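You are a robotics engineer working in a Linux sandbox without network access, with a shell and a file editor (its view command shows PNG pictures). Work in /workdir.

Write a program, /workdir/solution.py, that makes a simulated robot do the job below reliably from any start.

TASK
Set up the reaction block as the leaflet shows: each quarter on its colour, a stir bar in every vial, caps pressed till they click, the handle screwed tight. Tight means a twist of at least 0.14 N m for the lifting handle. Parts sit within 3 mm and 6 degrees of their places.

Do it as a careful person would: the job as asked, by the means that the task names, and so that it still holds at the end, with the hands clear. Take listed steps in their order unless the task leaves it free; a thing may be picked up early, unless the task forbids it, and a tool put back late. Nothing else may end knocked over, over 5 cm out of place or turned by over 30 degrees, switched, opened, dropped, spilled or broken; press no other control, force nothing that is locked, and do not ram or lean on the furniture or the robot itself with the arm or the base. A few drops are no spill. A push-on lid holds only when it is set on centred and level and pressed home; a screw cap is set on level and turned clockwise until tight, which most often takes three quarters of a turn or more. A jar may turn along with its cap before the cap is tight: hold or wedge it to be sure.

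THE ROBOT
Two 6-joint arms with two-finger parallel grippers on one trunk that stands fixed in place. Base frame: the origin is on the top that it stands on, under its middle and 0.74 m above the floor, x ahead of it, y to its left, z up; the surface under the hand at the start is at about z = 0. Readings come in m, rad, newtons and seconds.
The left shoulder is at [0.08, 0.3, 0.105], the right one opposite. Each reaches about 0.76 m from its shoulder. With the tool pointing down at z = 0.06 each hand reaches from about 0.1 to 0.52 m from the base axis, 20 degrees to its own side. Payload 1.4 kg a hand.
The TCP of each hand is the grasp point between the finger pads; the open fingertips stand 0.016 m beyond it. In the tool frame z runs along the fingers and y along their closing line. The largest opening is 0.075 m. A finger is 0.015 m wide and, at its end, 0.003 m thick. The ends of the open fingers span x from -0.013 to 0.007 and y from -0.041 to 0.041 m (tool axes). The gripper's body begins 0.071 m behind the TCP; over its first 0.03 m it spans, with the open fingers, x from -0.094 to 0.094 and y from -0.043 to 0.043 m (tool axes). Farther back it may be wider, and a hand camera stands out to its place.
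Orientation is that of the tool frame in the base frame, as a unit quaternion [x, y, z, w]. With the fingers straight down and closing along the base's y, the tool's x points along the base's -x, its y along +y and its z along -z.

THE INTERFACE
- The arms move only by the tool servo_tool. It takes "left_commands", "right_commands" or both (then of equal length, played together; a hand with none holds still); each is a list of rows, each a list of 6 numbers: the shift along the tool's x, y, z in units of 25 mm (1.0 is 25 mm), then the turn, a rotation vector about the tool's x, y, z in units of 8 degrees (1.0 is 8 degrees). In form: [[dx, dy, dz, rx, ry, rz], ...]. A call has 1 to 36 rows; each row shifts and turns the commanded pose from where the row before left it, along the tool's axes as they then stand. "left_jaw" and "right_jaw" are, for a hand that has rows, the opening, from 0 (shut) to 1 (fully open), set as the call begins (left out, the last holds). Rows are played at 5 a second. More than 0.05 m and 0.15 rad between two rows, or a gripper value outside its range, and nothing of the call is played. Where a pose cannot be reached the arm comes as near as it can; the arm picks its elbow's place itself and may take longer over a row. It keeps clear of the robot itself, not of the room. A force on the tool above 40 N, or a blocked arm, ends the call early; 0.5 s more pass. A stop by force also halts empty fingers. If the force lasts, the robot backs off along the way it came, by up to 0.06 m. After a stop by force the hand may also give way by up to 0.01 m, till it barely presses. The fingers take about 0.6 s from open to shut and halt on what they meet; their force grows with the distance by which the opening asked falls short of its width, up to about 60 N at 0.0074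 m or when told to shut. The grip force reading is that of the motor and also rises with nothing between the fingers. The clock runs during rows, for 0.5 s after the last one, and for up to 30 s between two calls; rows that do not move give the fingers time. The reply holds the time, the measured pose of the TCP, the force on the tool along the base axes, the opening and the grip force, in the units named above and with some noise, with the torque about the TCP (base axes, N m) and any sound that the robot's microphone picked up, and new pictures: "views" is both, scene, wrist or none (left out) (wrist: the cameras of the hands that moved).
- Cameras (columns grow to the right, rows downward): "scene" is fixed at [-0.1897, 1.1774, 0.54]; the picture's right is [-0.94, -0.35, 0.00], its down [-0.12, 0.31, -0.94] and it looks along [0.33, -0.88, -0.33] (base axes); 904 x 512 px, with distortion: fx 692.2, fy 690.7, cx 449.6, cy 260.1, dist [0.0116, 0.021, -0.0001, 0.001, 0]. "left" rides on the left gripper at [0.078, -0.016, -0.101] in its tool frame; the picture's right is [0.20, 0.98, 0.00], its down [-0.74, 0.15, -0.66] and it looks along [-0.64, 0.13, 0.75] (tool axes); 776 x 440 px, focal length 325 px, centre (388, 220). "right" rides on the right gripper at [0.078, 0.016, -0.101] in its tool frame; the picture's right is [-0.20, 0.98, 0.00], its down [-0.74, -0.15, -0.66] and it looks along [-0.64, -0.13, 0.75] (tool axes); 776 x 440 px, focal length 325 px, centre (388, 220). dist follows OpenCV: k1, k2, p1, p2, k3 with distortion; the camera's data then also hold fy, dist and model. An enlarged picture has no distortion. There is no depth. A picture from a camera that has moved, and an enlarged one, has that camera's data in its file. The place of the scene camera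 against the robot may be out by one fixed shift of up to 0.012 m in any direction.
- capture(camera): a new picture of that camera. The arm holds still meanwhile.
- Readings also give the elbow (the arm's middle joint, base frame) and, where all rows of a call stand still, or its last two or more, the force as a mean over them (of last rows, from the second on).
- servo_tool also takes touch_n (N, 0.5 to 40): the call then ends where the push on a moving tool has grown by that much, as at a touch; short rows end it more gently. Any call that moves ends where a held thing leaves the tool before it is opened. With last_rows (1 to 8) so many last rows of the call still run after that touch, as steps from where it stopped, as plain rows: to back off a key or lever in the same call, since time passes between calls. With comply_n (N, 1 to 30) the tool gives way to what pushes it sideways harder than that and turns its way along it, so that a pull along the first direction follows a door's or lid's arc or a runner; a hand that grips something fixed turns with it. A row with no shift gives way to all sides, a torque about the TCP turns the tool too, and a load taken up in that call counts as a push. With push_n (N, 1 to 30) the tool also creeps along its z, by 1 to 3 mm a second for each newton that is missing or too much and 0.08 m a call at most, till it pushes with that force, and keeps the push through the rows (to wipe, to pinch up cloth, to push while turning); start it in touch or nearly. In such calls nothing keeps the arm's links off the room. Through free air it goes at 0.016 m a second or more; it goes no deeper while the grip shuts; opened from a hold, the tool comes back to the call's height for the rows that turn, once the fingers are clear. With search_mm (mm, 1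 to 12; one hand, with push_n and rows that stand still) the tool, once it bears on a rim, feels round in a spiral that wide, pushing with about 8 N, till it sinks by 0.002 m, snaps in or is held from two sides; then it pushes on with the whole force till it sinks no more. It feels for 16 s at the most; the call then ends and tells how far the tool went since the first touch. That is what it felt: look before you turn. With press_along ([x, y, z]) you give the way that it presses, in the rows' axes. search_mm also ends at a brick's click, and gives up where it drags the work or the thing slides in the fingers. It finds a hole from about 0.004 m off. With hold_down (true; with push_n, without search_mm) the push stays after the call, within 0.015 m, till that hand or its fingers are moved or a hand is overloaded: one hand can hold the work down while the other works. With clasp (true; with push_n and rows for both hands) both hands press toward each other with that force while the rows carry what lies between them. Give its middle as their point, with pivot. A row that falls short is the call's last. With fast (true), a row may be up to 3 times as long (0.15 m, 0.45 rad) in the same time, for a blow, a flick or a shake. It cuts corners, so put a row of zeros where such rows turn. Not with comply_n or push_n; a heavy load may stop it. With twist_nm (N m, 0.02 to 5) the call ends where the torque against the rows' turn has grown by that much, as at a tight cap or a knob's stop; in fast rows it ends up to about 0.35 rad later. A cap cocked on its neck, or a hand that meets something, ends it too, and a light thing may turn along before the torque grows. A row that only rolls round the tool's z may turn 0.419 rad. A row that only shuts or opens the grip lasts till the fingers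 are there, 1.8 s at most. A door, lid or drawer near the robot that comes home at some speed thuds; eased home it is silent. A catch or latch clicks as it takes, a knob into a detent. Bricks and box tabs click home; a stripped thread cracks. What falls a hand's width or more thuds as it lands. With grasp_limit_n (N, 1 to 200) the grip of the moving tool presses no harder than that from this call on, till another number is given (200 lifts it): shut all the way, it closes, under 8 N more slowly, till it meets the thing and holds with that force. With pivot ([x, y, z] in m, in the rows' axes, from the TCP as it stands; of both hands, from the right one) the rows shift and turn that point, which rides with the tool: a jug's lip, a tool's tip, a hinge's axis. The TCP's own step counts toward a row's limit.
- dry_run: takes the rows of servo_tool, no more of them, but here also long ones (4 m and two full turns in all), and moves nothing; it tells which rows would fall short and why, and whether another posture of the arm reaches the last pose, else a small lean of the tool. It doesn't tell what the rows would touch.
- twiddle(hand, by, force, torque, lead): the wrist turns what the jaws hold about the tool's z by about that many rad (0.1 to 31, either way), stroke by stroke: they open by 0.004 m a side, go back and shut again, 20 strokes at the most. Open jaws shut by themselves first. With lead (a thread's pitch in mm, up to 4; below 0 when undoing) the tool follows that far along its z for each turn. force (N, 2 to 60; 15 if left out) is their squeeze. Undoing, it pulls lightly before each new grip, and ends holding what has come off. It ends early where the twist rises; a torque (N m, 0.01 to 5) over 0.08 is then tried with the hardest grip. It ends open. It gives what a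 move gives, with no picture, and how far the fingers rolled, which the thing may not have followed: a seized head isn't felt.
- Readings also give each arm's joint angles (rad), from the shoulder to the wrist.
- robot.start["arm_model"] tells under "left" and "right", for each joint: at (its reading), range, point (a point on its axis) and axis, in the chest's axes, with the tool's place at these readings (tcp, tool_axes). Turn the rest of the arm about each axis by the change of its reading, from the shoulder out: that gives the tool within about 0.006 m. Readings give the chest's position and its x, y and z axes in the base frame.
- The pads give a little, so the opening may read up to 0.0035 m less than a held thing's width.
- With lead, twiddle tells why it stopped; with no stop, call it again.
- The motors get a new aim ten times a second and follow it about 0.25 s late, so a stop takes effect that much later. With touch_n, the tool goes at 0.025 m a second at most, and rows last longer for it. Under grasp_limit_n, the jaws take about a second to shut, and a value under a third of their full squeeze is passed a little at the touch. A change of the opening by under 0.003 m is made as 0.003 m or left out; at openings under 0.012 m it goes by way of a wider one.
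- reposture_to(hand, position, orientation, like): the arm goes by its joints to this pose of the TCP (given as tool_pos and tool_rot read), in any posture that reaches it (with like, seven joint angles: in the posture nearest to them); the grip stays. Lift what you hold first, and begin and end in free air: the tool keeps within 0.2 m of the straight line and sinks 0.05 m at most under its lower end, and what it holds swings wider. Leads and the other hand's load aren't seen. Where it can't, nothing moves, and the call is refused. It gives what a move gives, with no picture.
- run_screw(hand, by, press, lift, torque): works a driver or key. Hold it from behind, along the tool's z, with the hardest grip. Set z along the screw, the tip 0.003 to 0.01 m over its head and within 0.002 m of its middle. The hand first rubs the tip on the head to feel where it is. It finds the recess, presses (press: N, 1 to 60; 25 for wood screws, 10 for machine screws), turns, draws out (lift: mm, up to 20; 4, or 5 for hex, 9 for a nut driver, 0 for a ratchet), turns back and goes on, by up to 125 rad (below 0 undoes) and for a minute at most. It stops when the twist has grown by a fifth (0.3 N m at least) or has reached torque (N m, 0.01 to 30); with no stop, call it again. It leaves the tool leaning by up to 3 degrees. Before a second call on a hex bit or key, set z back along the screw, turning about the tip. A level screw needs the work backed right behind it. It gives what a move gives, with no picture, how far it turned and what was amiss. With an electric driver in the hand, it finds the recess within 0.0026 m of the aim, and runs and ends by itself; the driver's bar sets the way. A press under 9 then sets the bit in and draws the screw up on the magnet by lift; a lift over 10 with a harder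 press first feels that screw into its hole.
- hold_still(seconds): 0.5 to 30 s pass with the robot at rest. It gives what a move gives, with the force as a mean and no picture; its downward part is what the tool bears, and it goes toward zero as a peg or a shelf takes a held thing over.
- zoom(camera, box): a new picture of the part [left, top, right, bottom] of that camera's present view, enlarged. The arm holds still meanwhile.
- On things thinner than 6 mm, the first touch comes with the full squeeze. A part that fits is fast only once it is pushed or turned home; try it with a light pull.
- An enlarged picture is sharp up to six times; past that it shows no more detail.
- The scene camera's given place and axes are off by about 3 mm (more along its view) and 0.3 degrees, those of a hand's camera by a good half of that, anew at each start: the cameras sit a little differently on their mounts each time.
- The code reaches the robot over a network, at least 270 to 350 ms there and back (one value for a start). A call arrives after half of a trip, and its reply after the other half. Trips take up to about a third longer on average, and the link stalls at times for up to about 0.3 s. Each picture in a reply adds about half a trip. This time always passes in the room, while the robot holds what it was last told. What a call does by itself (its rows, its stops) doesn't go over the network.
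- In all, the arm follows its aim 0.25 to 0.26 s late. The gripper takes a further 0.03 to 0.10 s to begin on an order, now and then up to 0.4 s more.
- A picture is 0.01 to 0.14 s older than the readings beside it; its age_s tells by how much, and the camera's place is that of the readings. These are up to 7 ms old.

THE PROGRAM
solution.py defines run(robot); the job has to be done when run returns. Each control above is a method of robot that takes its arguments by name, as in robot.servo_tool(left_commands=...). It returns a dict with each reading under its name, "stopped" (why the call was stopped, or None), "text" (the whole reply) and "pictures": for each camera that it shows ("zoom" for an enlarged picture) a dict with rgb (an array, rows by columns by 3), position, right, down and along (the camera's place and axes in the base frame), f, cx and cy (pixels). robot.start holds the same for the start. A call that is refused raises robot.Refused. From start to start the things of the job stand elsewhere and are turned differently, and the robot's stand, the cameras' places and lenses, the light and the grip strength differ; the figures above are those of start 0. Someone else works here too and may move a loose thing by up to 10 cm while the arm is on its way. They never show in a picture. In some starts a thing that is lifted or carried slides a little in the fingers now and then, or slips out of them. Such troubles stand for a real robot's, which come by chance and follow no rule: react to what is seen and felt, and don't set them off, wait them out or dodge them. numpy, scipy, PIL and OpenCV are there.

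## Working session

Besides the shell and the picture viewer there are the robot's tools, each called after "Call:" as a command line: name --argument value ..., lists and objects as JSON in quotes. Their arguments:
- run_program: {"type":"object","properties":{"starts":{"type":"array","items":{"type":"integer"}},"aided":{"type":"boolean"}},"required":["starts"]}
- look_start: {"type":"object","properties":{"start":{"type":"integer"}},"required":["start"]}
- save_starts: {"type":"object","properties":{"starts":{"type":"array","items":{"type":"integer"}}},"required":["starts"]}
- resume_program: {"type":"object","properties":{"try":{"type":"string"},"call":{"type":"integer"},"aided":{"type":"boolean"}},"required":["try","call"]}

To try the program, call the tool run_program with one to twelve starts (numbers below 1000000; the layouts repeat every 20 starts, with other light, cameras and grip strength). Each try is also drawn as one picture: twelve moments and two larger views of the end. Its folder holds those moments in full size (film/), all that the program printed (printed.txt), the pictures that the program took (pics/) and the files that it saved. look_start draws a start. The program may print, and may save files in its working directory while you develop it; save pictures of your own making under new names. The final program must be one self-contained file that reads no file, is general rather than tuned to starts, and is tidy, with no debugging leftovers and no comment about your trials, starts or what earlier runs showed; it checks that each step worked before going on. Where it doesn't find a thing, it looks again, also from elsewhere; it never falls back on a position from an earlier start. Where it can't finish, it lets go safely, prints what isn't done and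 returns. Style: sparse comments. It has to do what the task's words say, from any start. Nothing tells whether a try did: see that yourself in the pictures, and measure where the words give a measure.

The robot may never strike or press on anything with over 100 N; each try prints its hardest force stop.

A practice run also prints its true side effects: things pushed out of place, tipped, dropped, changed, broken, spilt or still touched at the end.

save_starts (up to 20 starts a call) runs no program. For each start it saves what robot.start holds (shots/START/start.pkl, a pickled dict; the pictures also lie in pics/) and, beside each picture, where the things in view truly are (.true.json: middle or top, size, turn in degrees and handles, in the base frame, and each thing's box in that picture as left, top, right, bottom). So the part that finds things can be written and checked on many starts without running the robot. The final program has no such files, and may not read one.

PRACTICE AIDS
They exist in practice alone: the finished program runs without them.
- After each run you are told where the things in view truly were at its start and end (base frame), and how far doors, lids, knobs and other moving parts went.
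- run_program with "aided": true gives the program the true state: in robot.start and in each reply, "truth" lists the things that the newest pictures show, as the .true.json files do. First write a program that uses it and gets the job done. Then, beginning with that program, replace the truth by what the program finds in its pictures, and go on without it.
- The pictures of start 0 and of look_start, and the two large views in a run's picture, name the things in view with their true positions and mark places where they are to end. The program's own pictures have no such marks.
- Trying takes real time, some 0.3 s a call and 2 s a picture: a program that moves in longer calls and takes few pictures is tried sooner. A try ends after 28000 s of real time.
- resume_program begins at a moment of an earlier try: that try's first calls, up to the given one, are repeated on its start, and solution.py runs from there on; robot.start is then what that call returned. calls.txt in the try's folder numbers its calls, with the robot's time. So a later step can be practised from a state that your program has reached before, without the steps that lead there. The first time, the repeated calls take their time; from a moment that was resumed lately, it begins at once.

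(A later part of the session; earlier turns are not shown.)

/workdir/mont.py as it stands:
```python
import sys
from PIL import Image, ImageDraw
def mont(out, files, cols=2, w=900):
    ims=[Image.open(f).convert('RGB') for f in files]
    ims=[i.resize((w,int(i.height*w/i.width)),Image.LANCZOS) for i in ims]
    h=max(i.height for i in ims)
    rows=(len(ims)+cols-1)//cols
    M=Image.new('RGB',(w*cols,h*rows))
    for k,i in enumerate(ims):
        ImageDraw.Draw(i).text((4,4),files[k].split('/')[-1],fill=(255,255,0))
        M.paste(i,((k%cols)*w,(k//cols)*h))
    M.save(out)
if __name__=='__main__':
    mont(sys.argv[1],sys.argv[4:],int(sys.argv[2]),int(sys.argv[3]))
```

```bash
cd /workdir; cat runs/004*/printed.txt | sed 's/, {})//; s/None//' | cut -c1-210
```

```text
((0, 0, 0), 1, (0, 0, 0), 0 t 0.9 pos [0.3937 0.2944 0.1126] d [-0.  -0.3  0. ] drot [-0.    0.    0.11] F [-0.5, 0.6, 0.0] [0.01, 0.443, 0.0, 1.337, 1.393, 1.562, 0.009]  wall 0.8
((0, 0, 0), 1, (0, 0, 0), 0 t 2.1 pos [0.3937 0.2944 0.1126] d [0. 0. 0.] drot [0. 0. 0.] F [-1.1, -1.2, 0.0] [0.01, 0.443, 0.0, 1.337, 1.393, 1.562, 0.009]  wall 1.6
((0, 0, 0), 1, (0, 0, 0), 0 t 3.1 pos [0.3937 0.2944 0.1126] d [0. 0. 0.] drot [0. 0. 0.] F [-0.4, -0.7, 1.1] [0.01, 0.443, 0.0, 1.337, 1.393, 1.562, 0.009]  wall 2.2
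((60, 0, -20), 4, (0, 0, 0), 0 t 4.7 pos [0.3386 0.2944 0.1328] d [ 55.7  -0.4 -18.4] drot [ 0.   -0.34 -0.11] F [4.9, -0.5, 2.0] [0.014, 0.216, 0.0, 1.559, 1.393, 1.562, 0.01]  wall 3.3
((0, 0, 0), 1, (0, 0, 0), 0 t 5.7 pos [0.3381 0.2942 0.1328] d [ 0.5 -0.2  0. ] drot [-0.    0.12  0.11] F [3.7, -0.4, 1.5] [0.014, 0.216, 0.0, 1.559, 1.395, 1.562, 0.01]  wall 4.1
((0, 0, 0), 1, (0, 0, 0), 0 t 6.8 pos [0.3381 0.2942 0.1328] d [0. 0. 0.] drot [0. 0. 0.] F [3.1, 0.1, 0.5] [0.014, 0.216, 0.0, 1.559, 1.395, 1.562, 0.01]  wall 5.7
((0, 0, 0), 1, (0, 0, 0), 0 t 7.9 pos [0.338  0.2941 0.1328] d [ 0.1 -0.1  0. ] drot [0. 0. 0.] F [4.0, 0.6, 0.5] [0.014, 0.216, 0.0, 1.559, 1.395, 1.562, 0.01]  wall 6.5
([1, 0, 0], 1, (0, 0, 0), 0 t 8.9 pos [0.3369 0.2945 0.1329] d [ 1.1  0.4 -0.1] drot [ 0.    0.11 -0.12] F [2.9, -0.4, 0.1] [0.012, 0.213, 0.0, 1.564, 1.395, 1.562, 0.01]  wall 7.2
([1, 0, 0], 1, (0, 0, 0), 0 t 9.9 pos [0.3365 0.2941 0.133 ] d [ 0.4 -0.4 -0.1] drot [-0.   -0.11  0.12] F [4.7, -0.1, 0.6] [0.014, 0.211, 0.0, 1.566, 1.393, 1.562, 0.01]  wall 7.9
([1, 0, 0], 1, (0, 0, 0), 0 t 10.9 pos [0.3354 0.2945 0.1332] d [ 1.1  0.4 -0.2] drot [ 0.   -0.   -0.11] F [3.3, 0.4, 0.9] [0.012, 0.206, 0.0, 1.571, 1.393, 1.562, 0.01]  wall 8.5
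([1, 0, 0], 1, (0, 0, 0), 0 t 12.0 pos [0.3341 0.2943 0.1331] d [ 1.3 -0.2  0.1] drot [ 0.    0.11 -0.  ] F [3.3, 0.0, 1.0] [0.012, 0.202, 0.0, 1.574, 1.393, 1.562, 0.01]  wall 10.0
([1, 0, 0], 1, (0, 0, 0), 0 t 13.1 pos [0.3318 0.2941 0.1326] d [ 2.3 -0.2  0.6] drot [-0.    0.23  0.11] F [4.5, 0.2, 1.1] [0.014, 0.197, 0.0, 1.585, 1.393, 1.562, 0.01]  wall 10.7
([1, 0, 0], 1, (0, 0, 0), 0 t 14.2 pos [0.331  0.2944 0.1327] d [ 0.8  0.3 -0.1] drot [ 0.   -0.   -0.11] F [3.1, -0.4, -0.1] [0.014, 0.194, 0.0, 1.588, 1.393, 1.562, 0.01]  wall 11.4
([-1, 0, 0], 1, (0, 0, 0), 0 t 15.2 pos [0.3309 0.2945 0.1327] d [0.1 0.1 0. ] drot [0. 0. 0.] F [2.2, -0.3, 0.0] [0.012, 0.194, 0.0, 1.588, 1.393, 1.562, 0.01]  wall 12.1
([-1, 0, 0], 1, (0, 0, 0), 0 t 16.2 pos [0.331  0.2945 0.1327] d [-0.1  0.  -0. ] drot [0. 0. 0.] F [0.6, -0.3, -0.4] [0.012, 0.194, 0.0, 1.588, 1.393, 1.562, 0.01]  wall 12.8
([-1, 0, 0], 1, (0, 0, 0), 0 t 17.2 pos [0.331  0.2948 0.1328] d [ 0.   0.3 -0.1] drot [0. 0. 0.] F [-0.7, 0.3, -0.8] [0.012, 0.194, 0.0, 1.588, 1.393, 1.562, 0.01]  wall 14.3
([-1, 0, 0], 1, (0, 0, 0), 0 t 18.3 pos [0.331  0.2945 0.1328] d [-0.  -0.3  0. ] drot [0. 0. 0.] F [-2.3, -0.5, -2.0] [0.012, 0.194, 0.0, 1.587, 1.395, 1.562, 0.01]  wall 15.1
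([-1, 0, 0], 1, (0, 0, 0), 0 t 19.3 pos [0.3315 0.2942 0.1332] d [-0.5 -0.3 -0.4] drot [-0.   -0.11  0.12] F [-1.5, -0.2, -2.3] [0.014, 0.195, 0.0, 1.585, 1.395, 1.562, 0.01]  wall 15.9
([-1, 0, 0], 1, (0, 0, 0), 0 t 20.3 pos [0.3326 0.2944 0.1342] d [-1.1  0.2 -1. ] drot [-0.   -0.23  0.  ] F [-4.7, -0.5, -2.7] [0.014, 0.195, 0.0, 1.58, 1.395, 1.562, 0.01]  wall 16.5
([-1, 0, 0], 1, (0, 0, 0), 0 t 21.3 pos [0.3341 0.2945 0.1343] d [-1.5  0.1 -0.1] drot [ 0.   -0.   -0.11] F [-3.0, -0.5, -1.8] [0.012, 0.201, 0.0, 1.574, 1.395, 1.562, 0.01]  wall 17.3
([-1, 0, 0], 1, (0, 0, 0), 0 t 22.4 pos [0.3352 0.2947 0.1337] d [-1.1  0.2  0.6] drot [-0.   -0.11  0.  ] F [-3.6, 0.4, -1.9] [0.012, 0.204, 0.0, 1.569, 1.395, 1.562, 0.01]  wall 18.7
([3, 0, 0], 1, (0, 0, 0), 0 t 23.4 pos [0.3352 0.2946 0.1337] d [-0.  -0.1  0. ] drot [0. 0. 0.] F [2.9, -0.4, 1.7] [0.012, 0.202, 0.0, 1.571, 1.393, 1.562, 0.01]  wall 19.4
([3, 0, 0], 1, (0, 0, 0), 0 t 24.4 pos [0.3332 0.2947 0.1329] d [2.  0.1 0.9] drot [ 0.    0.34 -0.  ] F [6.5, -0.6, 2.0] [0.012, 0.199, 0.0, 1.58, 1.395, 1.562, 0.01]  wall 20.0
([3, 0, 0], 1, (0, 0, 0), 0 t 25.4 pos [0.33   0.2947 0.1334] d [ 3.2 -0.  -0.4] drot [ 0.    0.11 -0.  ] F [4.5, 0.0, 1.9] [0.012, 0.188, 0.0, 1.592, 1.395, 1.562, 0.01]  wall 20.7
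([-3, 0, 0], 1, (0, 0, 0), 0 t 26.5 pos [0.3301 0.2948 0.1333] d [-0.1  0.1  0.1] drot [0. 0. 0.] F [-0.1, -0.6, -0.4] [0.012, 0.19, 0.0, 1.59, 1.395, 1.562, 0.01]  wall 21.4
([-3, 0, 0], 1, (0, 0, 0), 0 t 27.6 pos [0.3312 0.2946 0.1343] d [-1.1 -0.2 -1. ] drot [-0.   -0.23  0.  ] F [-4.2, -0.9, -2.9] [0.012, 0.19, 0.0, 1.585, 1.395, 1.562, 0.01]  wall 22.8
([10, 0, 0], 1, (0, 0, 0), 0 t 28.7 pos [0.3249 0.2945 0.1325] d [ 6.2 -0.1  2. ] drot [ 0.    0.46 -0.  ] F [5.5, -0.4, 1.7] [0.012, 0.173, 0.0, 1.614, 1.393, 1.562, 0.01]  wall 23.5
([-10, 0, 0], 1, (0, 0, 0), 0 t 29.7 pos [0.3316 0.2946 0.1343] d [-6.6  0.1 -2.1] drot [-0.   -0.46  0.  ] F [-5.0, -1.3, -1.5] [0.012, 0.192, 0.0, 1.583, 1.395, 1.562, 0.01]  wall 24.1
([-1, 0, 0], 1, (0, 0, 0), 0 t 30.8 pos [0.3324 0.2947 0.1345] d [-0.8  0.1 -0.2] drot [-0.   -0.11  0.  ] F [-4.0, 0.0, -1.3] [0.012, 0.194, 0.0, 1.58, 1.395, 1.562, 0.01]  wall 24.8
([0, 1, 0], 1, (0, 0, 0), 0 t 31.8 pos [0.3324 0.295  0.1345] d [ 0.   0.3 -0. ] drot [0. 0. 0.] F [-3.9, 0.0, -1.7] [0.01, 0.194, 0.0, 1.58, 1.395, 1.562, 0.01]  wall 25.6
([0, 1, 0], 1, (0, 0, 0), 0 t 32.9 pos [0.3334 0.2952 0.1344] d [-1.   0.2  0.1] drot [0. 0. 0.] F [-3.5, -0.2, -1.3] [0.01, 0.197, 0.0, 1.576, 1.395, 1.562, 0.009]  wall 27.0
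([0, 1, 0], 1, (0, 0, 0), 0 t 34.0 pos [0.3335 0.2954 0.1344] d [-0.1  0.2 -0. ] drot [0. 0. 0.] F [-2.8, -0.4, -1.1] [0.01, 0.197, 0.0, 1.576, 1.395, 1.562, 0.009]  wall 27.7
([0, 1, 0], 1, (0, 0, 0), 0 t 35.1 pos [0.3335 0.297  0.1343] d [0.  1.6 0.1] drot [0. 0. 0.] F [-2.4, -1.8, -1.3] [0.005, 0.197, 0.0, 1.576, 1.395, 1.562, 0.003]  wall 28.4
([0, 1, 0], 1, (0, 0, 0), 0 t 36.1 pos [0.3334 0.2985 0.1344] d [ 0.1  1.5 -0.1] drot [-0.   -0.11  0.  ] F [-1.6, 0.3, -0.1] [0.0, 0.197, 0.0, 1.576, 1.395, 1.562, -0.002]  wall 29.0
([0, 1, 0], 1, (0, 0, 0), 0 t 37.2 pos [0.3335 0.299  0.1344] d [-0.1  0.5 -0. ] drot [0. 0. 0.] F [-3.2, -0.4, -1.5] [-0.002, 0.197, 0.0, 1.576, 1.395, 1.562, -0.003]  wall 29.7
([0, -1, 0], 1, (0, 0, 0), 0 t 38.2 pos [0.3335 0.2989 0.1345] d [ 0.  -0.1 -0.1] drot [0. 0. 0.] F [-2.5, -0.2, -1.4] [0.0, 0.197, 0.0, 1.576, 1.395, 1.562, -0.002]  wall 31.1
([0, -1, 0], 1, (0, 0, 0), 0 t 39.3 pos [0.3336 0.2989 0.1345] d [-0.1  0.  -0. ] drot [0. 0. 0.] F [-1.9, -0.2, -2.2] [-0.002, 0.197, 0.0, 1.576, 1.395, 1.562, -0.002]  wall 32.0
([0, -1, 0], 1, (0, 0, 0), 0 t 40.3 pos [0.3336 0.2983 0.1345] d [-0.  -0.6  0. ] drot [-0.    0.    0.11] F [-3.0, 0.3, -1.7] [0.002, 0.199, 0.0, 1.574, 1.395, 1.562, -0.002]  wall 32.8
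([0, -1, 0], 1, (0, 0, 0), 0 t 41.4 pos [0.3336 0.2976 0.1346] d [-0.  -0.7 -0.1] drot [-0.    0.    0.11] F [-3.0, 0.5, -1.7] [0.003, 0.199, 0.0, 1.574, 1.395, 1.562, -0.002]  wall 33.5
([0, -1, 0], 1, (0, 0, 0), 0 t 42.4 pos [0.3336 0.2974 0.1347] d [ 0.  -0.2 -0.1] drot [0. 0. 0.] F [-2.6, 0.9, -1.6] [0.003, 0.199, 0.0, 1.574, 1.395, 1.562, -0.002]  wall 34.1
([0, -1, 0], 1, (0, 0, 0), 0 t 43.5 pos [0.3337 0.2971 0.1347] d [-0.1 -0.3 -0. ] drot [ 0.   -0.   -0.11] F [-2.9, 1.4, -1.7] [0.005, 0.199, 0.0, 1.574, 1.396, 1.562, 0.002]  wall 35.7
([0, -1, 0], 1, (0, 0, 0), 0 t 44.6 pos [0.3339 0.2956 0.1344] d [-0.2 -1.5  0.3] drot [0. 0. 0.] F [-2.4, 1.3, -1.1] [0.009, 0.199, 0.0, 1.574, 1.395, 1.562, 0.005]  wall 36.4
([0, -1, 0], 1, (0, 0, 0), 0 t 45.6 pos [0.3338 0.2949 0.1345] d [ 0.1 -0.7 -0.1] drot [0. 0. 0.] F [-2.3, 0.5, -1.0] [0.012, 0.199, 0.0, 1.574, 1.395, 1.562, 0.009]  wall 37.0
([0, 3, 0], 1, (0, 0, 0), 0 t 46.7 pos [0.3338 0.2961 0.1345] d [ 0.   1.2 -0. ] drot [ 0.   -0.   -0.23] F [-1.9, 0.4, -1.0] [0.007, 0.199, 0.0, 1.574, 1.396, 1.562, 0.007]  wall 37.9
([0, 3, 0], 1, (0, 0, 0), 0 t 47.7 pos [0.3338 0.2965 0.1345] d [ 0.   0.4 -0. ] drot [-0.    0.    0.23] F [-2.5, -1.2, -1.4] [0.007, 0.199, 0.0, 1.574, 1.395, 1.562, 0.003]  wall 38.7
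([0, 3, 0], 1, (0, 0, 0), 0 t 48.7 pos [0.3338 0.3002 0.1348] d [ 0.   3.7 -0.3] drot [ 0.   -0.   -0.11] F [-0.5, -1.3, -0.6] [-0.003, 0.199, 0.0, 1.574, 1.395, 1.562, -0.005]  wall 40.1
([0, -3, 0], 1, (0, 0, 0), 0 t 49.7 pos [0.3339 0.2992 0.1347] d [-0.1 -1.   0.1] drot [-0.    0.    0.11] F [-2.6, 0.2, -0.7] [-0.002, 0.199, 0.0, 1.574, 1.395, 1.562, -0.005]  wall 40.8
([0, -3, 0], 1, (0, 0, 0), 0 t 50.8 pos [0.334  0.2978 0.1346] d [-0.1 -1.4  0.1] drot [ 0.   -0.   -0.11] F [-2.5, 1.4, -1.4] [0.002, 0.199, 0.0, 1.573, 1.396, 1.562, 0.0]  wall 41.5
([0, 10, 0], 1, (0, 0, 0), 0 t 51.8 pos [0.3337 0.3039 0.1346] d [ 0.3  6.1 -0. ] drot [-0.    0.    0.11] F [-3.1, -1.1, -1.4] [-0.016, 0.199, 0.0, 1.574, 1.396, 1.562, -0.019]  wall 42.1
([0, -10, 0], 1, (0, 0, 0), 0 t 52.8 pos [0.334  0.2981 0.1348] d [-0.3 -5.8 -0.2] drot [ 0.   -0.   -0.11] F [-1.4, 0.6, 0.7] [0.002, 0.199, 0.0, 1.573, 1.395, 1.562, 0.0]  wall 43.0
([0, -1, 0], 1, (0, 0, 0), 0 t 53.9 pos [0.3342 0.2973 0.1346] d [-0.2 -0.8  0.2] drot [-0.    0.    0.11] F [-1.5, 0.2, -1.3] [0.003, 0.199, 0.0, 1.573, 1.396, 1.562, 0.002]  wall 44.3
([0, 0, 1], 1, (0, 0, 0), 0 t 54.9 pos [0.3343 0.2971 0.1345] d [-0.1 -0.2  0.1] drot [0. 0. 0.] F [-2.2, 1.1, -0.1] [0.005, 0.199, 0.0, 1.573, 1.395, 1.562, 0.002]  wall 45.1
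([0, 0, 1], 1, (0, 0, 0), 0 t 55.9 pos [0.3344 0.2971 0.1345] d [-0.1  0.  -0. ] drot [-0.   -0.11  0.  ] F [-1.5, 1.5, -0.1] [0.005, 0.199, 0.0, 1.573, 1.395, 1.562, 0.002]  wall 45.7
([0, 0, 1], 1, (0, 0, 0), 0 t 56.9 pos [0.3342 0.2968 0.1339] d [ 0.2 -0.3  0.6] drot [ 0.    0.11 -0.  ] F [1.4, 0.6, 1.6] [0.005, 0.199, 0.0, 1.574, 1.393, 1.562, 0.003]  wall 46.3
([0, 0, 1], 1, (0, 0, 0), 0 t 57.9 pos [0.3342 0.2968 0.1339] d [0. 0. 0.] drot [0. 0. 0.] F [1.1, 0.6, 2.1] [0.005, 0.199, 0.0, 1.574, 1.393, 1.562, 0.002]  wall 47.0
([0, 0, 1], 1, (0, 0, 0), 0 t 59.0 pos [0.3335 0.2963 0.1321] d [ 0.7 -0.5  1.8] drot [ 0.    0.11 -0.  ] F [2.2, 1.1, 2.4] [0.007, 0.199, 0.0, 1.583, 1.388, 1.562, 0.003]  wall 48.4
([0, 0, 1], 1, (0, 0, 0), 0 t 60.0 pos [0.3337 0.2965 0.131 ] d [-0.2  0.2  1.1] drot [0. 0. 0.] F [4.0, 0.0, 2.3] [0.007, 0.199, 0.0, 1.588, 1.382, 1.562, 0.003]  wall 49.0
([0, 0, -1], 1, (0, 0, 0), 0 t 61.0 pos [0.3336 0.2964 0.1309] d [ 0.1 -0.1  0.1] drot [0. 0. 0.] F [0.5, 0.1, 1.1] [0.007, 0.199, 0.0, 1.588, 1.382, 1.562, 0.003]  wall 49.6
([0, 0, -1], 1, (0, 0, 0), 0 t 62.1 pos [0.3335 0.2964 0.1309] d [ 0.1 -0.   0. ] drot [0. 0. 0.] F [-0.1, 0.3, -0.6] [0.007, 0.199, 0.0, 1.588, 1.382, 1.562, 0.003]  wall 50.3
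([0, 0, -1], 1, (0, 0, 0), 0 t 63.1 pos [0.3334 0.2964 0.1309] d [ 0.1 -0.   0. ] drot [ 0.    0.11 -0.  ] F [-0.4, 1.2, -0.1] [0.007, 0.199, 0.0, 1.588, 1.384, 1.562, 0.003]  wall 51.0
([0, 0, -1], 1, (0, 0, 0), 0 t 64.2 pos [0.3332 0.2962 0.1312] d [ 0.2 -0.2 -0.3] drot [ 0.    0.11 -0.  ] F [-5.9, 0.8, -3.7] [0.007, 0.201, 0.0, 1.587, 1.386, 1.562, 0.003]  wall 52.5
([0, 0, -1], 1, (0, 0, 0), 0 t 65.2 pos [0.3341 0.2963 0.1327] d [-0.9  0.1 -1.5] drot [-0.   -0.23  0.  ] F [-3.3, 1.6, -2.0] [0.007, 0.201, 0.0, 1.58, 1.389, 1.562, 0.003]  wall 53.4
([0, 0, -1], 1, (0, 0, 0), 0 t 66.2 pos [0.3335 0.2963 0.1337] d [ 0.6 -0.  -1. ] drot [ 0.    0.11 -0.  ] F [-3.8, 0.8, -2.0] [0.007, 0.199, 0.0, 1.576, 1.395, 1.562, 0.003]  wall 54.3
([0, 0, -1], 1, (0, 0, 0), 0 t 67.3 pos [0.3339 0.2962 0.1348] d [-0.4 -0.1 -1.1] drot [-0.   -0.11  0.  ] F [-2.7, 1.0, -2.2] [0.007, 0.199, 0.0, 1.573, 1.398, 1.562, 0.003]  wall 55.0
([0, 0, -1], 1, (0, 0, 0), 0 t 68.3 pos [0.3338 0.2964 0.1361] d [ 0.1  0.2 -1.3] drot [-0.   -0.11  0.  ] F [-3.4, -0.1, -2.6] [0.007, 0.201, 0.0, 1.566, 1.403, 1.562, 0.003]  wall 55.7
([0, 0, 3], 1, (0, 0, 0), 0 t 69.4 pos [0.3347 0.296  0.136 ] d [-0.9 -0.4  0.1] drot [-0.   -0.11  0.  ] F [0.3, 1.7, 1.6] [0.009, 0.201, 0.0, 1.567, 1.398, 1.562, 0.005]  wall 57.1
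([0, 0, 3], 1, (0, 0, 0), 0 t 70.5 pos [0.3342 0.2962 0.1336] d [0.4 0.2 2.4] drot [ 0.    0.11 -0.  ] F [1.1, 0.5, 1.7] [0.007, 0.199, 0.0, 1.576, 1.393, 1.562, 0.003]  wall 57.8
([0, 0, 3], 1, (0, 0, 0), 0 t 71.6 pos [0.3336 0.2957 0.1293] d [ 0.5 -0.5  4.3] drot [ 0.    0.23 -0.  ] F [0.5, 0.9, 0.7] [0.009, 0.201, 0.0, 1.593, 1.377, 1.562, 0.005]  wall 58.5
([0, 0, -3], 1, (0, 0, 0), 0 t 72.6 pos [0.3328 0.2962 0.1297] d [ 0.8  0.5 -0.4] drot [ 0.    0.11 -0.  ] F [-2.5, -0.2, -1.5] [0.009, 0.201, 0.0, 1.593, 1.381, 1.562, 0.005]  wall 59.2
([0, 0, -3], 1, (0, 0, 0), 0 t 73.7 pos [0.3333 0.2959 0.1318] d [-0.4 -0.3 -2.1] drot [0. 0. 0.] F [-4.1, 0.9, -3.6] [0.009, 0.201, 0.0, 1.583, 1.389, 1.562, 0.005]  wall 59.8
([0, 0, 10], 1, (0, 0, 0), 0 t 74.7 pos [0.3344 0.2958 0.1262] d [-1.3 -0.1  5.6] drot [-0.   -0.34  0.  ] F [1.4, 0.3, 1.7] [0.009, 0.199, 0.0, 1.606, 1.363, 1.562, 0.005]  wall 61.4
([0, 0, -10], 1, (0, 0, 0), 0 t 75.8 pos [0.3329 0.296  0.1325] d [ 1.7  0.1 -6.3] drot [ 0.    0.34 -0.  ] F [-1.5, 1.1, -2.5] [0.009, 0.201, 0.0, 1.581, 1.391, 1.562, 0.005]  wall 62.3
([0, 0, -1], 1, (0, 0, 0), 0 t 76.8 pos [0.3337 0.2959 0.1333] d [-0.8 -0.1 -0.8] drot [-0.   -0.11  0.  ] F [-4.5, 0.8, -0.9] [0.009, 0.201, 0.0, 1.578, 1.395, 1.562, 0.005]  wall 63.0
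((0, 0, 0), 1, [1, 0, 0], 0 t 77.8 pos [0.3336 0.2953 0.1332] d [ 0.1 -0.6  0.1] drot [ 0.46 -0.    0.01] F [-3.7, 0.5, -1.6] [0.007, 0.201, 0.0, 1.578, 1.393, 1.555, 0.003]  wall 63.9
((0, 0, 0), 1, [1, 0, 0], 0 t 78.9 pos [0.3336 0.2945 0.1336] d [ 0.  -0.8 -0.4] drot [ 1.03 -0.12 -0.1 ] F [-2.7, 0.0, -1.4] [-0.002, 0.199, 0.0, 1.578, 1.393, 1.536, -0.003]  wall 64.9
((0, 0, 0), 1, [1, 0, 0], 0 t 79.9 pos [0.3337 0.2948 0.1337] d [-0.1  0.3 -0.1] drot [ 1.03 -0.   -0.1 ] F [-1.5, 0.7, -2.1] [-0.01, 0.199, 0.0, 1.578, 1.393, 1.518, -0.012]  wall 66.4
((0, 0, 0), 1, [1, 0, 0], 0 t 81.0 pos [0.3338 0.294  0.134 ] d [-0.1 -0.8 -0.3] drot [1.03 0.   0.13] F [-2.5, -1.8, 0.0] [-0.017, 0.199, 0.0, 1.578, 1.393, 1.503, -0.019]  wall 67.3
((0, 0, 0), 1, [-1, 0, 0], 0 t 82.0 pos [0.3336 0.2941 0.1344] d [ 0.2  0.1 -0.4] drot [-0.23  0.11 -0.01] F [-3.0, -0.6, -1.8] [-0.014, 0.201, 0.0, 1.574, 1.398, 1.506, -0.017]  wall 68.2
((0, 0, 0), 1, [-1, 0, 0], 0 t 83.0 pos [0.3337 0.2957 0.1341] d [-0.1  1.6  0.2] drot [-1.03 -0.   -0.02] F [0.3, 0.3, -0.5] [-0.012, 0.202, 0.0, 1.573, 1.398, 1.522, -0.014]  wall 69.1
((0, 0, 0), 1, [-1, 0, 0], 0 t 84.0 pos [0.3337 0.2952 0.1342] d [ 0.  -0.5 -0.1] drot [-0.92  0.12  0.1 ] F [-0.2, 1.5, -0.4] [0.0, 0.202, 0.0, 1.573, 1.398, 1.539, -0.003]  wall 70.0
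((0, 0, 0), 1, [-1, 0, 0], 0 t 85.0 pos [0.3337 0.2964 0.1342] d [ 0.   1.2 -0. ] drot [-1.15  0.   -0.02] F [-0.7, 0.7, -0.7] [0.005, 0.202, 0.0, 1.571, 1.4, 1.559, 0.002]  wall 71.7
((0, 0, 0), 1, [5, 0, 0], 0 t 86.1 pos [0.334  0.2942 0.1343] d [-0.3 -2.2 -0.1] drot [ 4.24 -0.24 -0.05] F [-3.1, -0.9, -1.8] [-0.026, 0.201, 0.0, 1.574, 1.396, 1.485, -0.03]  wall 72.5
((0, 0, 0), 1, [-5, 0, 0], 0 t 87.1 pos [0.3335 0.2961 0.1343] d [ 0.5  1.9 -0.1] drot [-3.9   0.24  0.05] F [-2.5, 0.6, -1.8] [0.005, 0.202, 0.0, 1.571, 1.4, 1.553, 0.0]  wall 73.2
((0, 0, 0), 1, [0, 1, 0], 0 t 88.2 pos [0.3336 0.2961 0.1342] d [-0.1  0.   0.1] drot [ 0.    0.8  -0.01] F [-3.2, 0.7, -1.9] [0.005, 0.215, 0.0, 1.559, 1.412, 1.553, 0.0]  wall 73.9
((0, 0, 0), 1, [0, 1, 0], 0 t 89.3 pos [0.3334 0.296  0.1344] d [ 0.2 -0.1 -0.2] drot [-0.23  0.69 -0.01] F [-4.2, 0.5, -2.5] [0.007, 0.227, 0.0, 1.548, 1.426, 1.557, 0.002]  wall 74.8
((0, 0, 0), 1, [0, 1, 0], 0 t 90.3 pos [0.3335 0.2961 0.1345] d [-0.1  0.1 -0.1] drot [-0.12  1.04  0.1 ] F [-4.6, 1.8, -2.3] [0.007, 0.243, 0.0, 1.531, 1.443, 1.559, 0.002]  wall 76.3
((0, 0, 0), 1, [0, 1, 0], 0 t 91.3 pos [0.3337 0.296  0.1342] d [-0.2 -0.1  0.3] drot [ 0.12  1.03 -0.12] F [-4.9, 1.0, -3.5] [0.007, 0.262, 0.0, 1.513, 1.461, 1.557, 0.0]  wall 77.2
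((0, 0, 0), 1, [0, -1, 0], 0 t 92.4 pos [0.3343 0.2961 0.1347] d [-0.5  0.1 -0.6] drot [-0.23 -0.23 -0.01] F [2.0, 1.4, 1.4] [0.007, 0.26, 0.0, 1.511, 1.461, 1.56, 0.002]  wall 78.1
((0, 0, 0), 1, [0, -1, 0], 0 t 93.4 pos [0.3346 0.2959 0.1328] d [-0.5 -0.2  1.9] drot [-0.12 -0.34 -0.  ] F [3.9, 1.8, 2.0] [0.009, 0.255, 0.0, 1.524, 1.447, 1.56, 0.003]  wall 78.9
((0, 0, 0), 1, [0, -1, 0], 0 t 94.5 pos [0.3346 0.2954 0.1338] d [ 0.1 -0.5 -1. ] drot [-0.   -1.38  0.01] F [4.3, 0.7, 2.1] [0.01, 0.232, 0.0, 1.543, 1.426, 1.562, 0.005]  wall 79.7
((0, 0, 0), 1, [0, -1, 0], 0 t 95.5 pos [0.3345 0.2952 0.1335] d [ 0.1 -0.2  0.3] drot [-0.  -0.8  0. ] F [5.3, 0.1, 2.9] [0.01, 0.22, 0.0, 1.555, 1.412, 1.562, 0.005]  wall 81.3
((0, 0, 0), 1, [0, 5, 0], 0 t 96.6 pos [0.3322 0.2958 0.1355] d [ 2.4  0.6 -1.9] drot [ 0.12  4.13 -0.01] F [-5.6, 0.4, -2.8] [0.009, 0.276, 0.0, 1.496, 1.485, 1.56, 0.005]  wall 82.3
((0, 0, 0), 1, [0, -5, 0], 0 t 97.8 pos [0.3353 0.296  0.1332] d [-3.3  0.2  1.9] drot [-0.12 -4.25  0.01] F [7.1, 0.6, 2.9] [0.009, 0.22, 0.0, 1.557, 1.408, 1.562, 0.005]  wall 83.3
((0, 0, 0), 1, [0, 0, 1], 0 t 98.8 pos [0.3345 0.2958 0.1334] d [ 0.8 -0.2 -0.2] drot [-0.01 -0.11  0.57] F [4.1, 0.5, 1.5] [0.01, 0.216, 0.0, 1.56, 1.407, 1.562, -0.002]  wall 84.0
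((0, 0, 0), 1, [0, 0, 1], 0 t 99.9 pos [0.3342 0.2958 0.1332] d [ 0.3 -0.   0.2] drot [-0.01 -0.11  0.46] F [4.4, 0.1, 1.1] [0.012, 0.213, 0.0, 1.564, 1.405, 1.562, -0.01]  wall 84.7
((0, 0, 0), 1, [0, 0, 1], 0 t 101.0 pos [0.3343 0.2959 0.1332] d [-0.1  0.1 -0. ] drot [ 0.09 -0.11  1.15] F [6.7, 1.4, 3.4] [0.014, 0.213, 0.0, 1.564, 1.403, 1.562, -0.028]  wall 86.4
((0, 0, 0), 1, [0, 0, 1], 0 t 102.0 pos [0.3342 0.2965 0.1334] d [ 0.1  0.6 -0.2] drot [-0.01  0.12  0.8 ] F [2.1, 1.2, 1.3] [0.014, 0.213, 0.0, 1.564, 1.405, 1.562, -0.042]  wall 87.2
((0, 0, 0), 1, [0, 0, -1], 0 t 103.1 pos [0.3341 0.2963 0.1334] d [ 0.1 -0.2  0. ] drot [ 0.   -0.   -0.11] F [4.2, 0.7, 0.2] [0.014, 0.213, 0.0, 1.566, 1.403, 1.562, -0.038]  wall 88.1
((0, 0, 0), 1, [0, 0, -1], 0 t 104.2 pos [0.3339 0.2956 0.1331] d [ 0.1 -0.7  0.3] drot [ 0.02 -0.01 -0.8 ] F [3.6, 0.1, 1.1] [0.014, 0.211, 0.0, 1.566, 1.403, 1.562, -0.026]  wall 89.1
((0, 0, 0), 1, [0, 0, -1], 0 t 105.3 pos [0.3339 0.2954 0.1331] d [-0.  -0.2  0. ] drot [-0.1  -0.   -0.69] F [2.4, -1.0, 1.5] [0.014, 0.211, 0.0, 1.566, 1.403, 1.562, -0.016]  wall 90.1
((0, 0, 0), 1, [0, 0, -1], 0 t 106.3 pos [0.3338 0.2952 0.1332] d [ 0.1 -0.2 -0.1] drot [ 0.02 -0.   -1.03] F [3.9, -0.3, 1.6] [0.012, 0.211, 0.0, 1.567, 1.403, 1.562, 0.002]  wall 91.8
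((0, 0, 0), 1, [0, 0, 5], 0 t 107.3 pos [0.3339 0.2964 0.1333] d [-0.1  1.2 -0.1] drot [-0.08  0.02  3.9 ] F [2.1, 1.9, 1.5] [0.017, 0.211, 0.0, 1.566, 1.405, 1.562, -0.061]  wall 92.6
((0, 0, 0), 1, [0, 0, -5], 0 t 108.3 pos [0.3338 0.295  0.1332] d [-0.  -1.4  0.1] drot [ 0.08 -0.02 -3.9 ] F [-0.2, -0.8, 0.5] [0.012, 0.211, 0.0, 1.566, 1.403, 1.562, 0.002]  wall 93.4
hold t 114.2 pos [0.3339 0.2948 0.1331] d [-0.1 -0.2  0.1] drot [-0.   -0.11  0.  ] F [2.5, -0.5, 0.7] [0.014, 0.211, 0.0, 1.567, 1.403, 1.562, 0.002]  wall 97.4
clock: 114.2
left_tool_pos: [0.3339, 0.2948, 0.1331]
left_tool_rot: [0.005, 1.0, -0.004, -0.019]
left_force: [2.5, -0.5, 0.7]
left_mean force: [2.89, -0.17, 1.19]
left_wrist_torque: [-0.03, 0.05, -0.05]
left_finger_gap: 0.075
left_grasp_force: 0.1
left_joint angles: [0.014, 0.211, 0.0, 1.567, 1.403, 1.562, 0.002]
left_elbow: [0.1349, 0.2992, 0.363]
right_tool_pos: [0.397, -0.2953, 0.1185]
right_tool_rot: [0.003, 1.0, 0.004, -0.017]
right_force: [0.7, -0.4, 0.4]
right_mean force: [0.0, 0.06, -0.02]
right_wrist_torque: [0.01, -0.02, 0.02]
right_finger_gap: 0.075
right_grasp_force: 0.1
right_joint angles: [0.009, 0.459, 0.0, 1.29, 1.426, 1.564, 0.014]
right_elbow: [0.1972, -0.2989, 0.3419]
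chest position: [-0.0001, 0.0001, 0.105]
chest axes: [[1.0, 0.0, 0.0], [0.0, 1.0, 0.0], [0.0, 0.0, 1.0]]
taken 99.23361921310425
3.67 times; it has an f, cx and cy of its own 100.27037477493286
left hand would fall short: row 1 (row 1: joint 4 at its end (1 is at the shoulder); short by 0.068 m and 0.0 rad; no clear posture reaches the last pose from here; it does with the tool turned by [0.367, -0.36
```

```bash
cd /workdir
mkdir -p src; cat > src/probe_base.py <<'EOF'
import numpy as np, pickle, time, cv2
from scipy.spatial.transform import Rotation as Rot
IDX=[0,1,3,4,5,6]
def rotv(v): return cv2.Rodrigues(np.asarray(v,float))[0]
def logr(R): return Rot.from_matrix(R).as_rotvec()
DOWN=np.diag([-1.,1,-1])
class Arm:
    def __init__(s,robot,name):
        s.robot,s.name=robot,name
        m=robot.start['arm_model'][name]; chest=np.array(robot.start['chest position'])
        s.at=np.array(m['at'])[IDX]; s.lim=np.array(m['range'])[IDX]
        s.pt=np.array(m['point'])[IDX]+chest; s.ax=np.array(m['axis'])[IDX]
        s.ax/=np.linalg.norm(s.ax,axis=1)[:,None]
        s.tcp=np.array(m['tcp'])+chest; s.R0=Rot.from_matrix(np.array(m['tool_axes']).T).as_matrix()
        s.read(robot.start); s.cp,s.cR=s.p.copy(),s.R.copy(); s.cq=s.q.copy()
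    def read(s,r):
        s.p=np.array(r[s.name+'_tool_pos']); s.R=Rot.from_quat(r[s.name+'_tool_rot']).as_matrix()
        s.q=s.ik(s.p,s.R,np.array(r[s.name+'_joint angles'])[IDX])[0]
    def fk(s,q,full=False):
        R=np.eye(3);t=np.zeros(3);P=[];A=[]
        for i in range(6):
            P.append(R@s.pt[i]+t);A.append(R@s.ax[i])
            Ri=rotv(s.ax[i]*(q[i]-s.at[i]))
            t=t+R@(s.pt[i]-Ri@s.pt[i]);R=R@Ri
        p=R@s.tcp+t
        if full: return p,R@s.R0,np.array(P),np.array(A)
        return p,R@s.R0
    def ik(s,p,R,q0=None,it=40):
        q=np.array(s.at if q0 is None else q0,float)
        for _ in range(it):
            pp,RR,P,A=s.fk(q,True)
            e=np.r_[p-pp,0.2*logr(R@RR.T)]
            if np.linalg.norm(e)<1e-6:break
            J=np.vstack([np.cross(A,pp-P).T,0.2*A.T])
            d=J.T@np.linalg.solve(J@J.T+1e-6*np.eye(6),e)
            q+=d*min(1,0.5/np.abs(d).max())
        return q,np.linalg.norm(e),np.min(np.minimum(q-s.lim[:,0],s.lim[:,1]-q))
    def aim(s,p,tilt=0,roll=0,side=0):
        az=np.arctan2(p[1]-s.pt[0][1],p[0]-s.pt[0][0])
        return rotv([0,0,az])@rotv([0,-np.radians(tilt),0])@rotv([np.radians(side),0,0])@DOWN@rotv([0,0,np.radians(roll)])
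    def need(s,q):
        p,R=s.fk(q)
        return max(1,int(np.ceil(max(np.linalg.norm(p-s.cp)/0.035,np.linalg.norm(logr(s.cR.T@R))/0.12,np.abs(q-s.cq).max()/0.12))))
    def rows(s,q,n):
        out=[];q0=s.cq
        for k in range(1,n+1):
            p,R=s.fk(q0+(q-q0)*k/n)
            out.append([*(s.cR.T@(p-s.cp)/0.025),*(np.degrees(logr(s.cR.T@R))/8)])
            s.cp,s.cR=p,R
        s.cq=q.copy()
        return [[float(x) for x in r] for r in out]
    def solve(s,p,tilt=0,roll=0,side=0):
        p=np.array(p,float)
        q0=s.at.copy(); q,e,m=s.ik(p,s.aim(p,tilt,0,side),q0)
        q,e,m=s.ik(p,s.aim(p,tilt,roll,side),q)
        if e>1e-4 or m<0.01: print('BAD POSE',s.name,p,tilt,roll,side,e,m); return None
        return q
class Rig:
    def __init__(s,robot):
        s.robot=robot; s.L=Arm(robot,'left'); s.R=Arm(robot,'right'); s.log=[]; s.n=0
        s.log.append(('start',{k:v for k,v in robot.start.items() if k!='pictures'}))
    def call(s,name,**k):
        r=getattr(s.robot,name)(**k); s.n+=1
        if 'left_tool_pos' in r: s.L.read(r); s.R.read(r)
        s.log.append((s.n,name,{a:b for a,b in r.items() if a!='pictures'},{c:{a:b for a,b in p.items() if a!='rgb'} for c,p in r.get('pictures',{}).items()},s.L.cq.copy(),s.R.cq.copy(),s.L.q.copy(),s.R.q.copy()))
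        if r.get('stopped') or 'reach' in r['text']: print(s.n,r['stopped'],[l for l in r['text'].split('\n') if 'reach' in l])
        return r
    def go(s,ql=None,qr=None,still=1,**k):
        mv=[(a,q) for a,q in ((s.L,ql),(s.R,qr)) if q is not None]
        if not mv: return
        n=max(a.need(q) for a,q in mv)
        for a,q in mv: k[a.name+'_commands']=a.rows(q,n)+[[0]*6]*still
        return s.call('servo_tool',**k)
    def save(s): pickle.dump(s.log,open('log.pkl','wb'))
EOF
cat > src/survey.py <<'EOF'
def run(robot):
    g=Rig(robot); L,R=g.L,g.R
    st=[t for t in robot.start['truth'] if 'stirrer' in t['name']][0]
    c=np.array(st['centre'])+[0.022,0,0]
    def pol(a,r,az,z): return [0.06+r*np.cos(az),a.pt[0][1]+r*np.sin(az),z]
    azl=np.arctan2(c[1]-0.3,c[0]-0.06); azr=np.arctan2(c[1]+0.3,c[0]-0.06)
    rl=np.hypot(c[1]-0.3,c[0]-0.06); rr=np.hypot(c[1]+0.3,c[0]-0.06)
    g.go(L.solve(pol(L,0.25,0,0.17),3),R.solve(pol(R,0.25,0,0.17),3),views='wrist')
    for az in (0.7,0.2,-0.3):
        g.go(L.solve(pol(L,0.2,az,0.18),5),R.solve(pol(R,0.2,-az+0.2,0.18),5),views='wrist')
    for az in (-0.3,0.2,0.7):
        g.go(L.solve(pol(L,0.32,az,0.2),12),R.solve(pol(R,0.32,-az+0.2,0.2),12),views='wrist')
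    g.go(L.solve(pol(L,0.2,0,0.18),5),R.solve(pol(R,0.2,0,0.18),5))
    for A,az,r in ((L,azl,rl),(R,azr,rr)):
        def go(*a,**k):
            q=A.solve(*a)
            if q is not None: return g.go(*((q,None) if A is L else (None,q)),views='wrist',**k)
        t=max(8,(r-0.28)*110)
        go(pol(A,0.2,az,0.18),5)
        go(pol(A,r-0.08,az,0.18),t)
        go(pol(A,r,az,0.19),t+10)
        g.call('zoom',camera=A.name,box=[200,30,576,243])
        go(pol(A,r,az,0.19),t+10,45)
        go(pol(A,r,az,0.19),t+10,90)
        go(pol(A,r,az,0.19),t+10,45)
        go(pol(A,r,az,0.19),t+10,0)
        go(pol(A,r,az,0.19),t+10,-45)
        go(pol(A,r,az,0.19),t+10,-90)
        go(pol(A,r,az,0.19),t+10,0)
        go(pol(A,r,az,0.19),t+15,0,15)
        go(pol(A,r,az,0.19),t+15,0,0)
        go(pol(A,r,az,0.19),t+15,0,-15)
        go(pol(A,r,az,0.19),t+15,0,0)
        go(pol(A,r,az,0.16),t+15)
        go(pol(A,r,az,0.21),t+15)
        go(pol(A,r-0.05,az+0.1,0.19),t+10)
        go(pol(A,r-0.05,az,0.19),t+10)
        go(pol(A,r-0.05,az-0.1,0.19),t+10)
        go(pol(A,r-0.05,az,0.19),t+10)
        go(pol(A,0.2,az*0.3,0.18),5)
    g.save()
EOF
cat src/probe_base.py src/survey.py > solution.py
```

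```text
(no output)
```

Call:
run_program --starts '[3,10]' --aided true

```text
start 3: the program ran to its end; ended at 109 s after 52 calls; force stops 0; side effects: none; picture: runs/005_start3/film.png
truly, at the start (base frame, m): round stirrer middle [0.267, 0.069, 0.059], turned -91.0 degrees; insulating ring middle [0.38, 0.422, 0.02], turned -23.0 degrees; red quarter block middle [0.4, 0.25, 0.023], turned -90.0 degrees; glass vial middle [0.144, -0.072, 0.013], turned 95.0 degrees; short stir bar middle [0.236, -0.079, 0.018], turned -91.0 degrees; yellow quarter block middle [0.235, 0.43, 0.023], turned -90.0 degrees; glass vial middle [0.281, -0.324, 0.037], turned 167.0 degrees; short stir bar middle [0.234, -0.149, 0.018], turned -91.0 degrees; green quarter block middle [0.24, 0.24, 0.023], turned -90.0 degrees; glass vial middle [0.429, -0.375, 0.013], turned 1.0 degrees; blue quarter block middle [0.235, 0.335, 0.023], turned -90.0 degrees; glass vial middle [0.307, -0.138, 0.037], turned 18.0 degrees; short stir bar middle [0.231, -0.289, 0.018], turned -91.0 degrees; temperature probe middle [0.314, 0.209, 0.056], turned -90.0 degrees; vial cap middle [0.347, -0.073, 0.012], turned 50.0 degrees; vial cap middle [0.267, -0.275, 0.012], turned 78.0 degrees
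truly, at the end (base frame, m): round stirrer middle [0.267, 0.069, 0.059], turned -91.0 degrees; insulating ring middle [0.38, 0.422, 0.02], turned -23.0 degrees; red quarter block middle [0.4, 0.25, 0.023], turned -90.0 degrees; glass vial middle [0.144, -0.072, 0.013], turned 95.0 degrees; short stir bar middle [0.236, -0.079, 0.018], turned -91.0 degrees; yellow quarter block middle [0.235, 0.43, 0.023], turned -90.0 degrees; glass vial middle [0.281, -0.324, 0.037], turned 167.0 degrees; short stir bar middle [0.234, -0.149, 0.018], turned -91.0 degrees; green quarter block middle [0.24, 0.24, 0.023], turned -90.0 degrees; glass vial middle [0.429, -0.375, 0.013], turned 1.0 degrees; short stir bar middle [0.233, -0.219, 0.018], turned -91.0 degrees; blue quarter block middle [0.235, 0.335, 0.023], turned -90.0 degrees; glass vial middle [0.307, -0.138, 0.037], turned 18.0 degrees; short stir bar middle [0.231, -0.289, 0.018], turned -91.0 degrees; temperature probe middle [0.314, 0.209, 0.056], turned -90.0 degrees; vial cap middle [0.347, -0.073, 0.012], turned 50.0 degrees

start 10: the program ran to its end; ended at 111 s after 52 calls; force stops 0; side effects: none; picture: runs/005_start10/film.png
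truly, at the start (base frame, m): round stirrer middle [0.316, 0.174, 0.059], turned -88.0 degrees; insulating ring middle [0.422, 0.523, 0.02], turned 77.0 degrees; red quarter block middle [0.45, 0.35, 0.023], turned -90.0 degrees; glass vial middle [0.549, -0.11, 0.013], turned 93.0 degrees; short stir bar middle [0.285, 0.015, 0.018], turned -90.0 degrees; yellow quarter block middle [0.251, 0.556, 0.023], turned 35.0 degrees; glass vial middle [0.41, -0.272, 0.031], turned 76.0 degrees; short stir bar middle [0.285, -0.055, 0.018], turned -90.0 degrees; green quarter block middle [0.29, 0.34, 0.023], turned -90.0 degrees; blue quarter block middle [0.285, 0.435, 0.023], turned -90.0 degrees; glass vial middle [0.477, -0.014, 0.037], turned 31.0 degrees; temperature probe middle [0.364, 0.309, 0.056], turned -90.0 degrees; vial cap middle [0.33, 0.045, 0.012], turned 98.0 degrees; vial cap middle [0.341, -0.043, 0.012], turned 6.0 degrees; vial cap middle [0.411, -0.138, 0.012], turned 178.0 degrees; vial cap middle [0.292, -0.277, 0.006], turned -84.0 degrees
truly, at the end (base frame, m): round stirrer middle [0.316, 0.174, 0.059], turned -88.0 degrees; insulating ring middle [0.422, 0.523, 0.02], turned 77.0 degrees; red quarter block middle [0.45, 0.35, 0.023], turned -90.0 degrees; glass vial middle [0.549, -0.11, 0.013], turned 93.0 degrees; short stir bar middle [0.285, 0.015, 0.018], turned -90.0 degrees; yellow quarter block middle [0.251, 0.556, 0.023], turned 35.0 degrees; glass vial middle [0.41, -0.272, 0.031], turned 76.0 degrees; short stir bar middle [0.285, -0.055, 0.018], turned -90.0 degrees; green quarter block middle [0.29, 0.34, 0.023], turned -90.0 degrees; glass vial middle [0.197, -0.208, 0.013], turned 86.0 degrees; short stir bar middle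 [0.285, -0.125, 0.018], turned -90.0 degrees; blue quarter block middle [0.285, 0.435, 0.023], turned -90.0 degrees; glass vial middle [0.477, -0.014, 0.037], turned 31.0 degrees; short stir bar middle [0.285, -0.195, 0.018], turned -90.0 degrees; temperature probe middle [0.364, 0.309, 0.056], turned -90.0 degrees; vial cap middle [0.33, 0.045, 0.012], turned 98.0 degrees
```

```bash
cd /workdir; ls runs; ls -la --time-style=full-iso runs/00[56]*/ | grep -v '^d'
```

```text
002_start1
003_start10
004_start10
005_start10
005_start3
runs/005_start10/:
total 1692
-rw-r--r-- 1 agent agent    1073 1970-01-01 00:00:00.000000000 +0000 calls.txt
-rw-r--r-- 1 agent agent 1440940 1970-01-01 00:00:00.000000000 +0000 film.png
-rw-r--r-- 1 agent agent  262109 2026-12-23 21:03:49.620138043 +0000 log.pkl
-rw-r--r-- 1 agent agent       0 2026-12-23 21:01:01.060203589 +0000 printed.txt
-rw-r--r-- 1 agent agent    5646 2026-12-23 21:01:00.511480462 +0000 solution.py

runs/005_start3/:
total 1652
-rw-r--r-- 1 agent agent    1072 1970-01-01 00:00:00.000000000 +0000 calls.txt
-rw-r--r-- 1 agent agent 1395437 1970-01-01 00:00:00.000000000 +0000 film.png
-rw-r--r-- 1 agent agent  262215 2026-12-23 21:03:46.559086907 +0000 log.pkl
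-rw-r--r-- 1 agent agent       0 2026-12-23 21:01:00.280314267 +0000 printed.txt
-rw-r--r-- 1 agent agent    5646 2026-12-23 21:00:59.677041998 +0000 solution.py
```

```bash
cd /workdir; P=runs/005_start3/pics; python3 mont.py view/m.png 2 776 $P/002_left.png $P/002_right.png $P/003_left.png $P/003_right.png $P/004_left.png $P/004_right.png $P/010_left.png $P/011_left.png; python3 mont.py view/m2.png 2 776 $P/012_zoom.png $P/013_left.png $P/014_left.png $P/018_left.png $P/032_right.png $P/034_zoom.png
```

```text
Traceback (most recent call last):
  File "/workdir/mont.py", line 14, in <module>
    mont(sys.argv[1],sys.argv[4:],int(sys.argv[2]),int(sys.argv[3]))
    ~~~~^^^^^^^^^^^^^^^^^^^^^^^^^^^^^^^^^^^^^^^^^^^^^^^^^^^^^^^^^^^^
  File "/workdir/mont.py", line 4, in mont
    ims=[Image.open(f).convert('RGB') for f in files]
         ~~~~~~~~~~^^^
FileNotFoundError: [Errno 2] No such file or directory: 'runs/005_start3/pics/004_left.png'
Traceback (most recent call last):
  File "/workdir/mont.py", line 14, in <module>
    mont(sys.argv[1],sys.argv[4:],int(sys.argv[2]),int(sys.argv[3]))
    ~~~~^^^^^^^^^^^^^^^^^^^^^^^^^^^^^^^^^^^^^^^^^^^^^^^^^^^^^^^^^^^^
  File "/workdir/mont.py", line 4, in mont
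    ims=[Image.open(f).convert('RGB') for f in files]
         ~~~~~~~~~~^^^
FileNotFoundError: [Errno 2] No such file or directory: 'runs/005_start3/pics/012_zoom.png'
```

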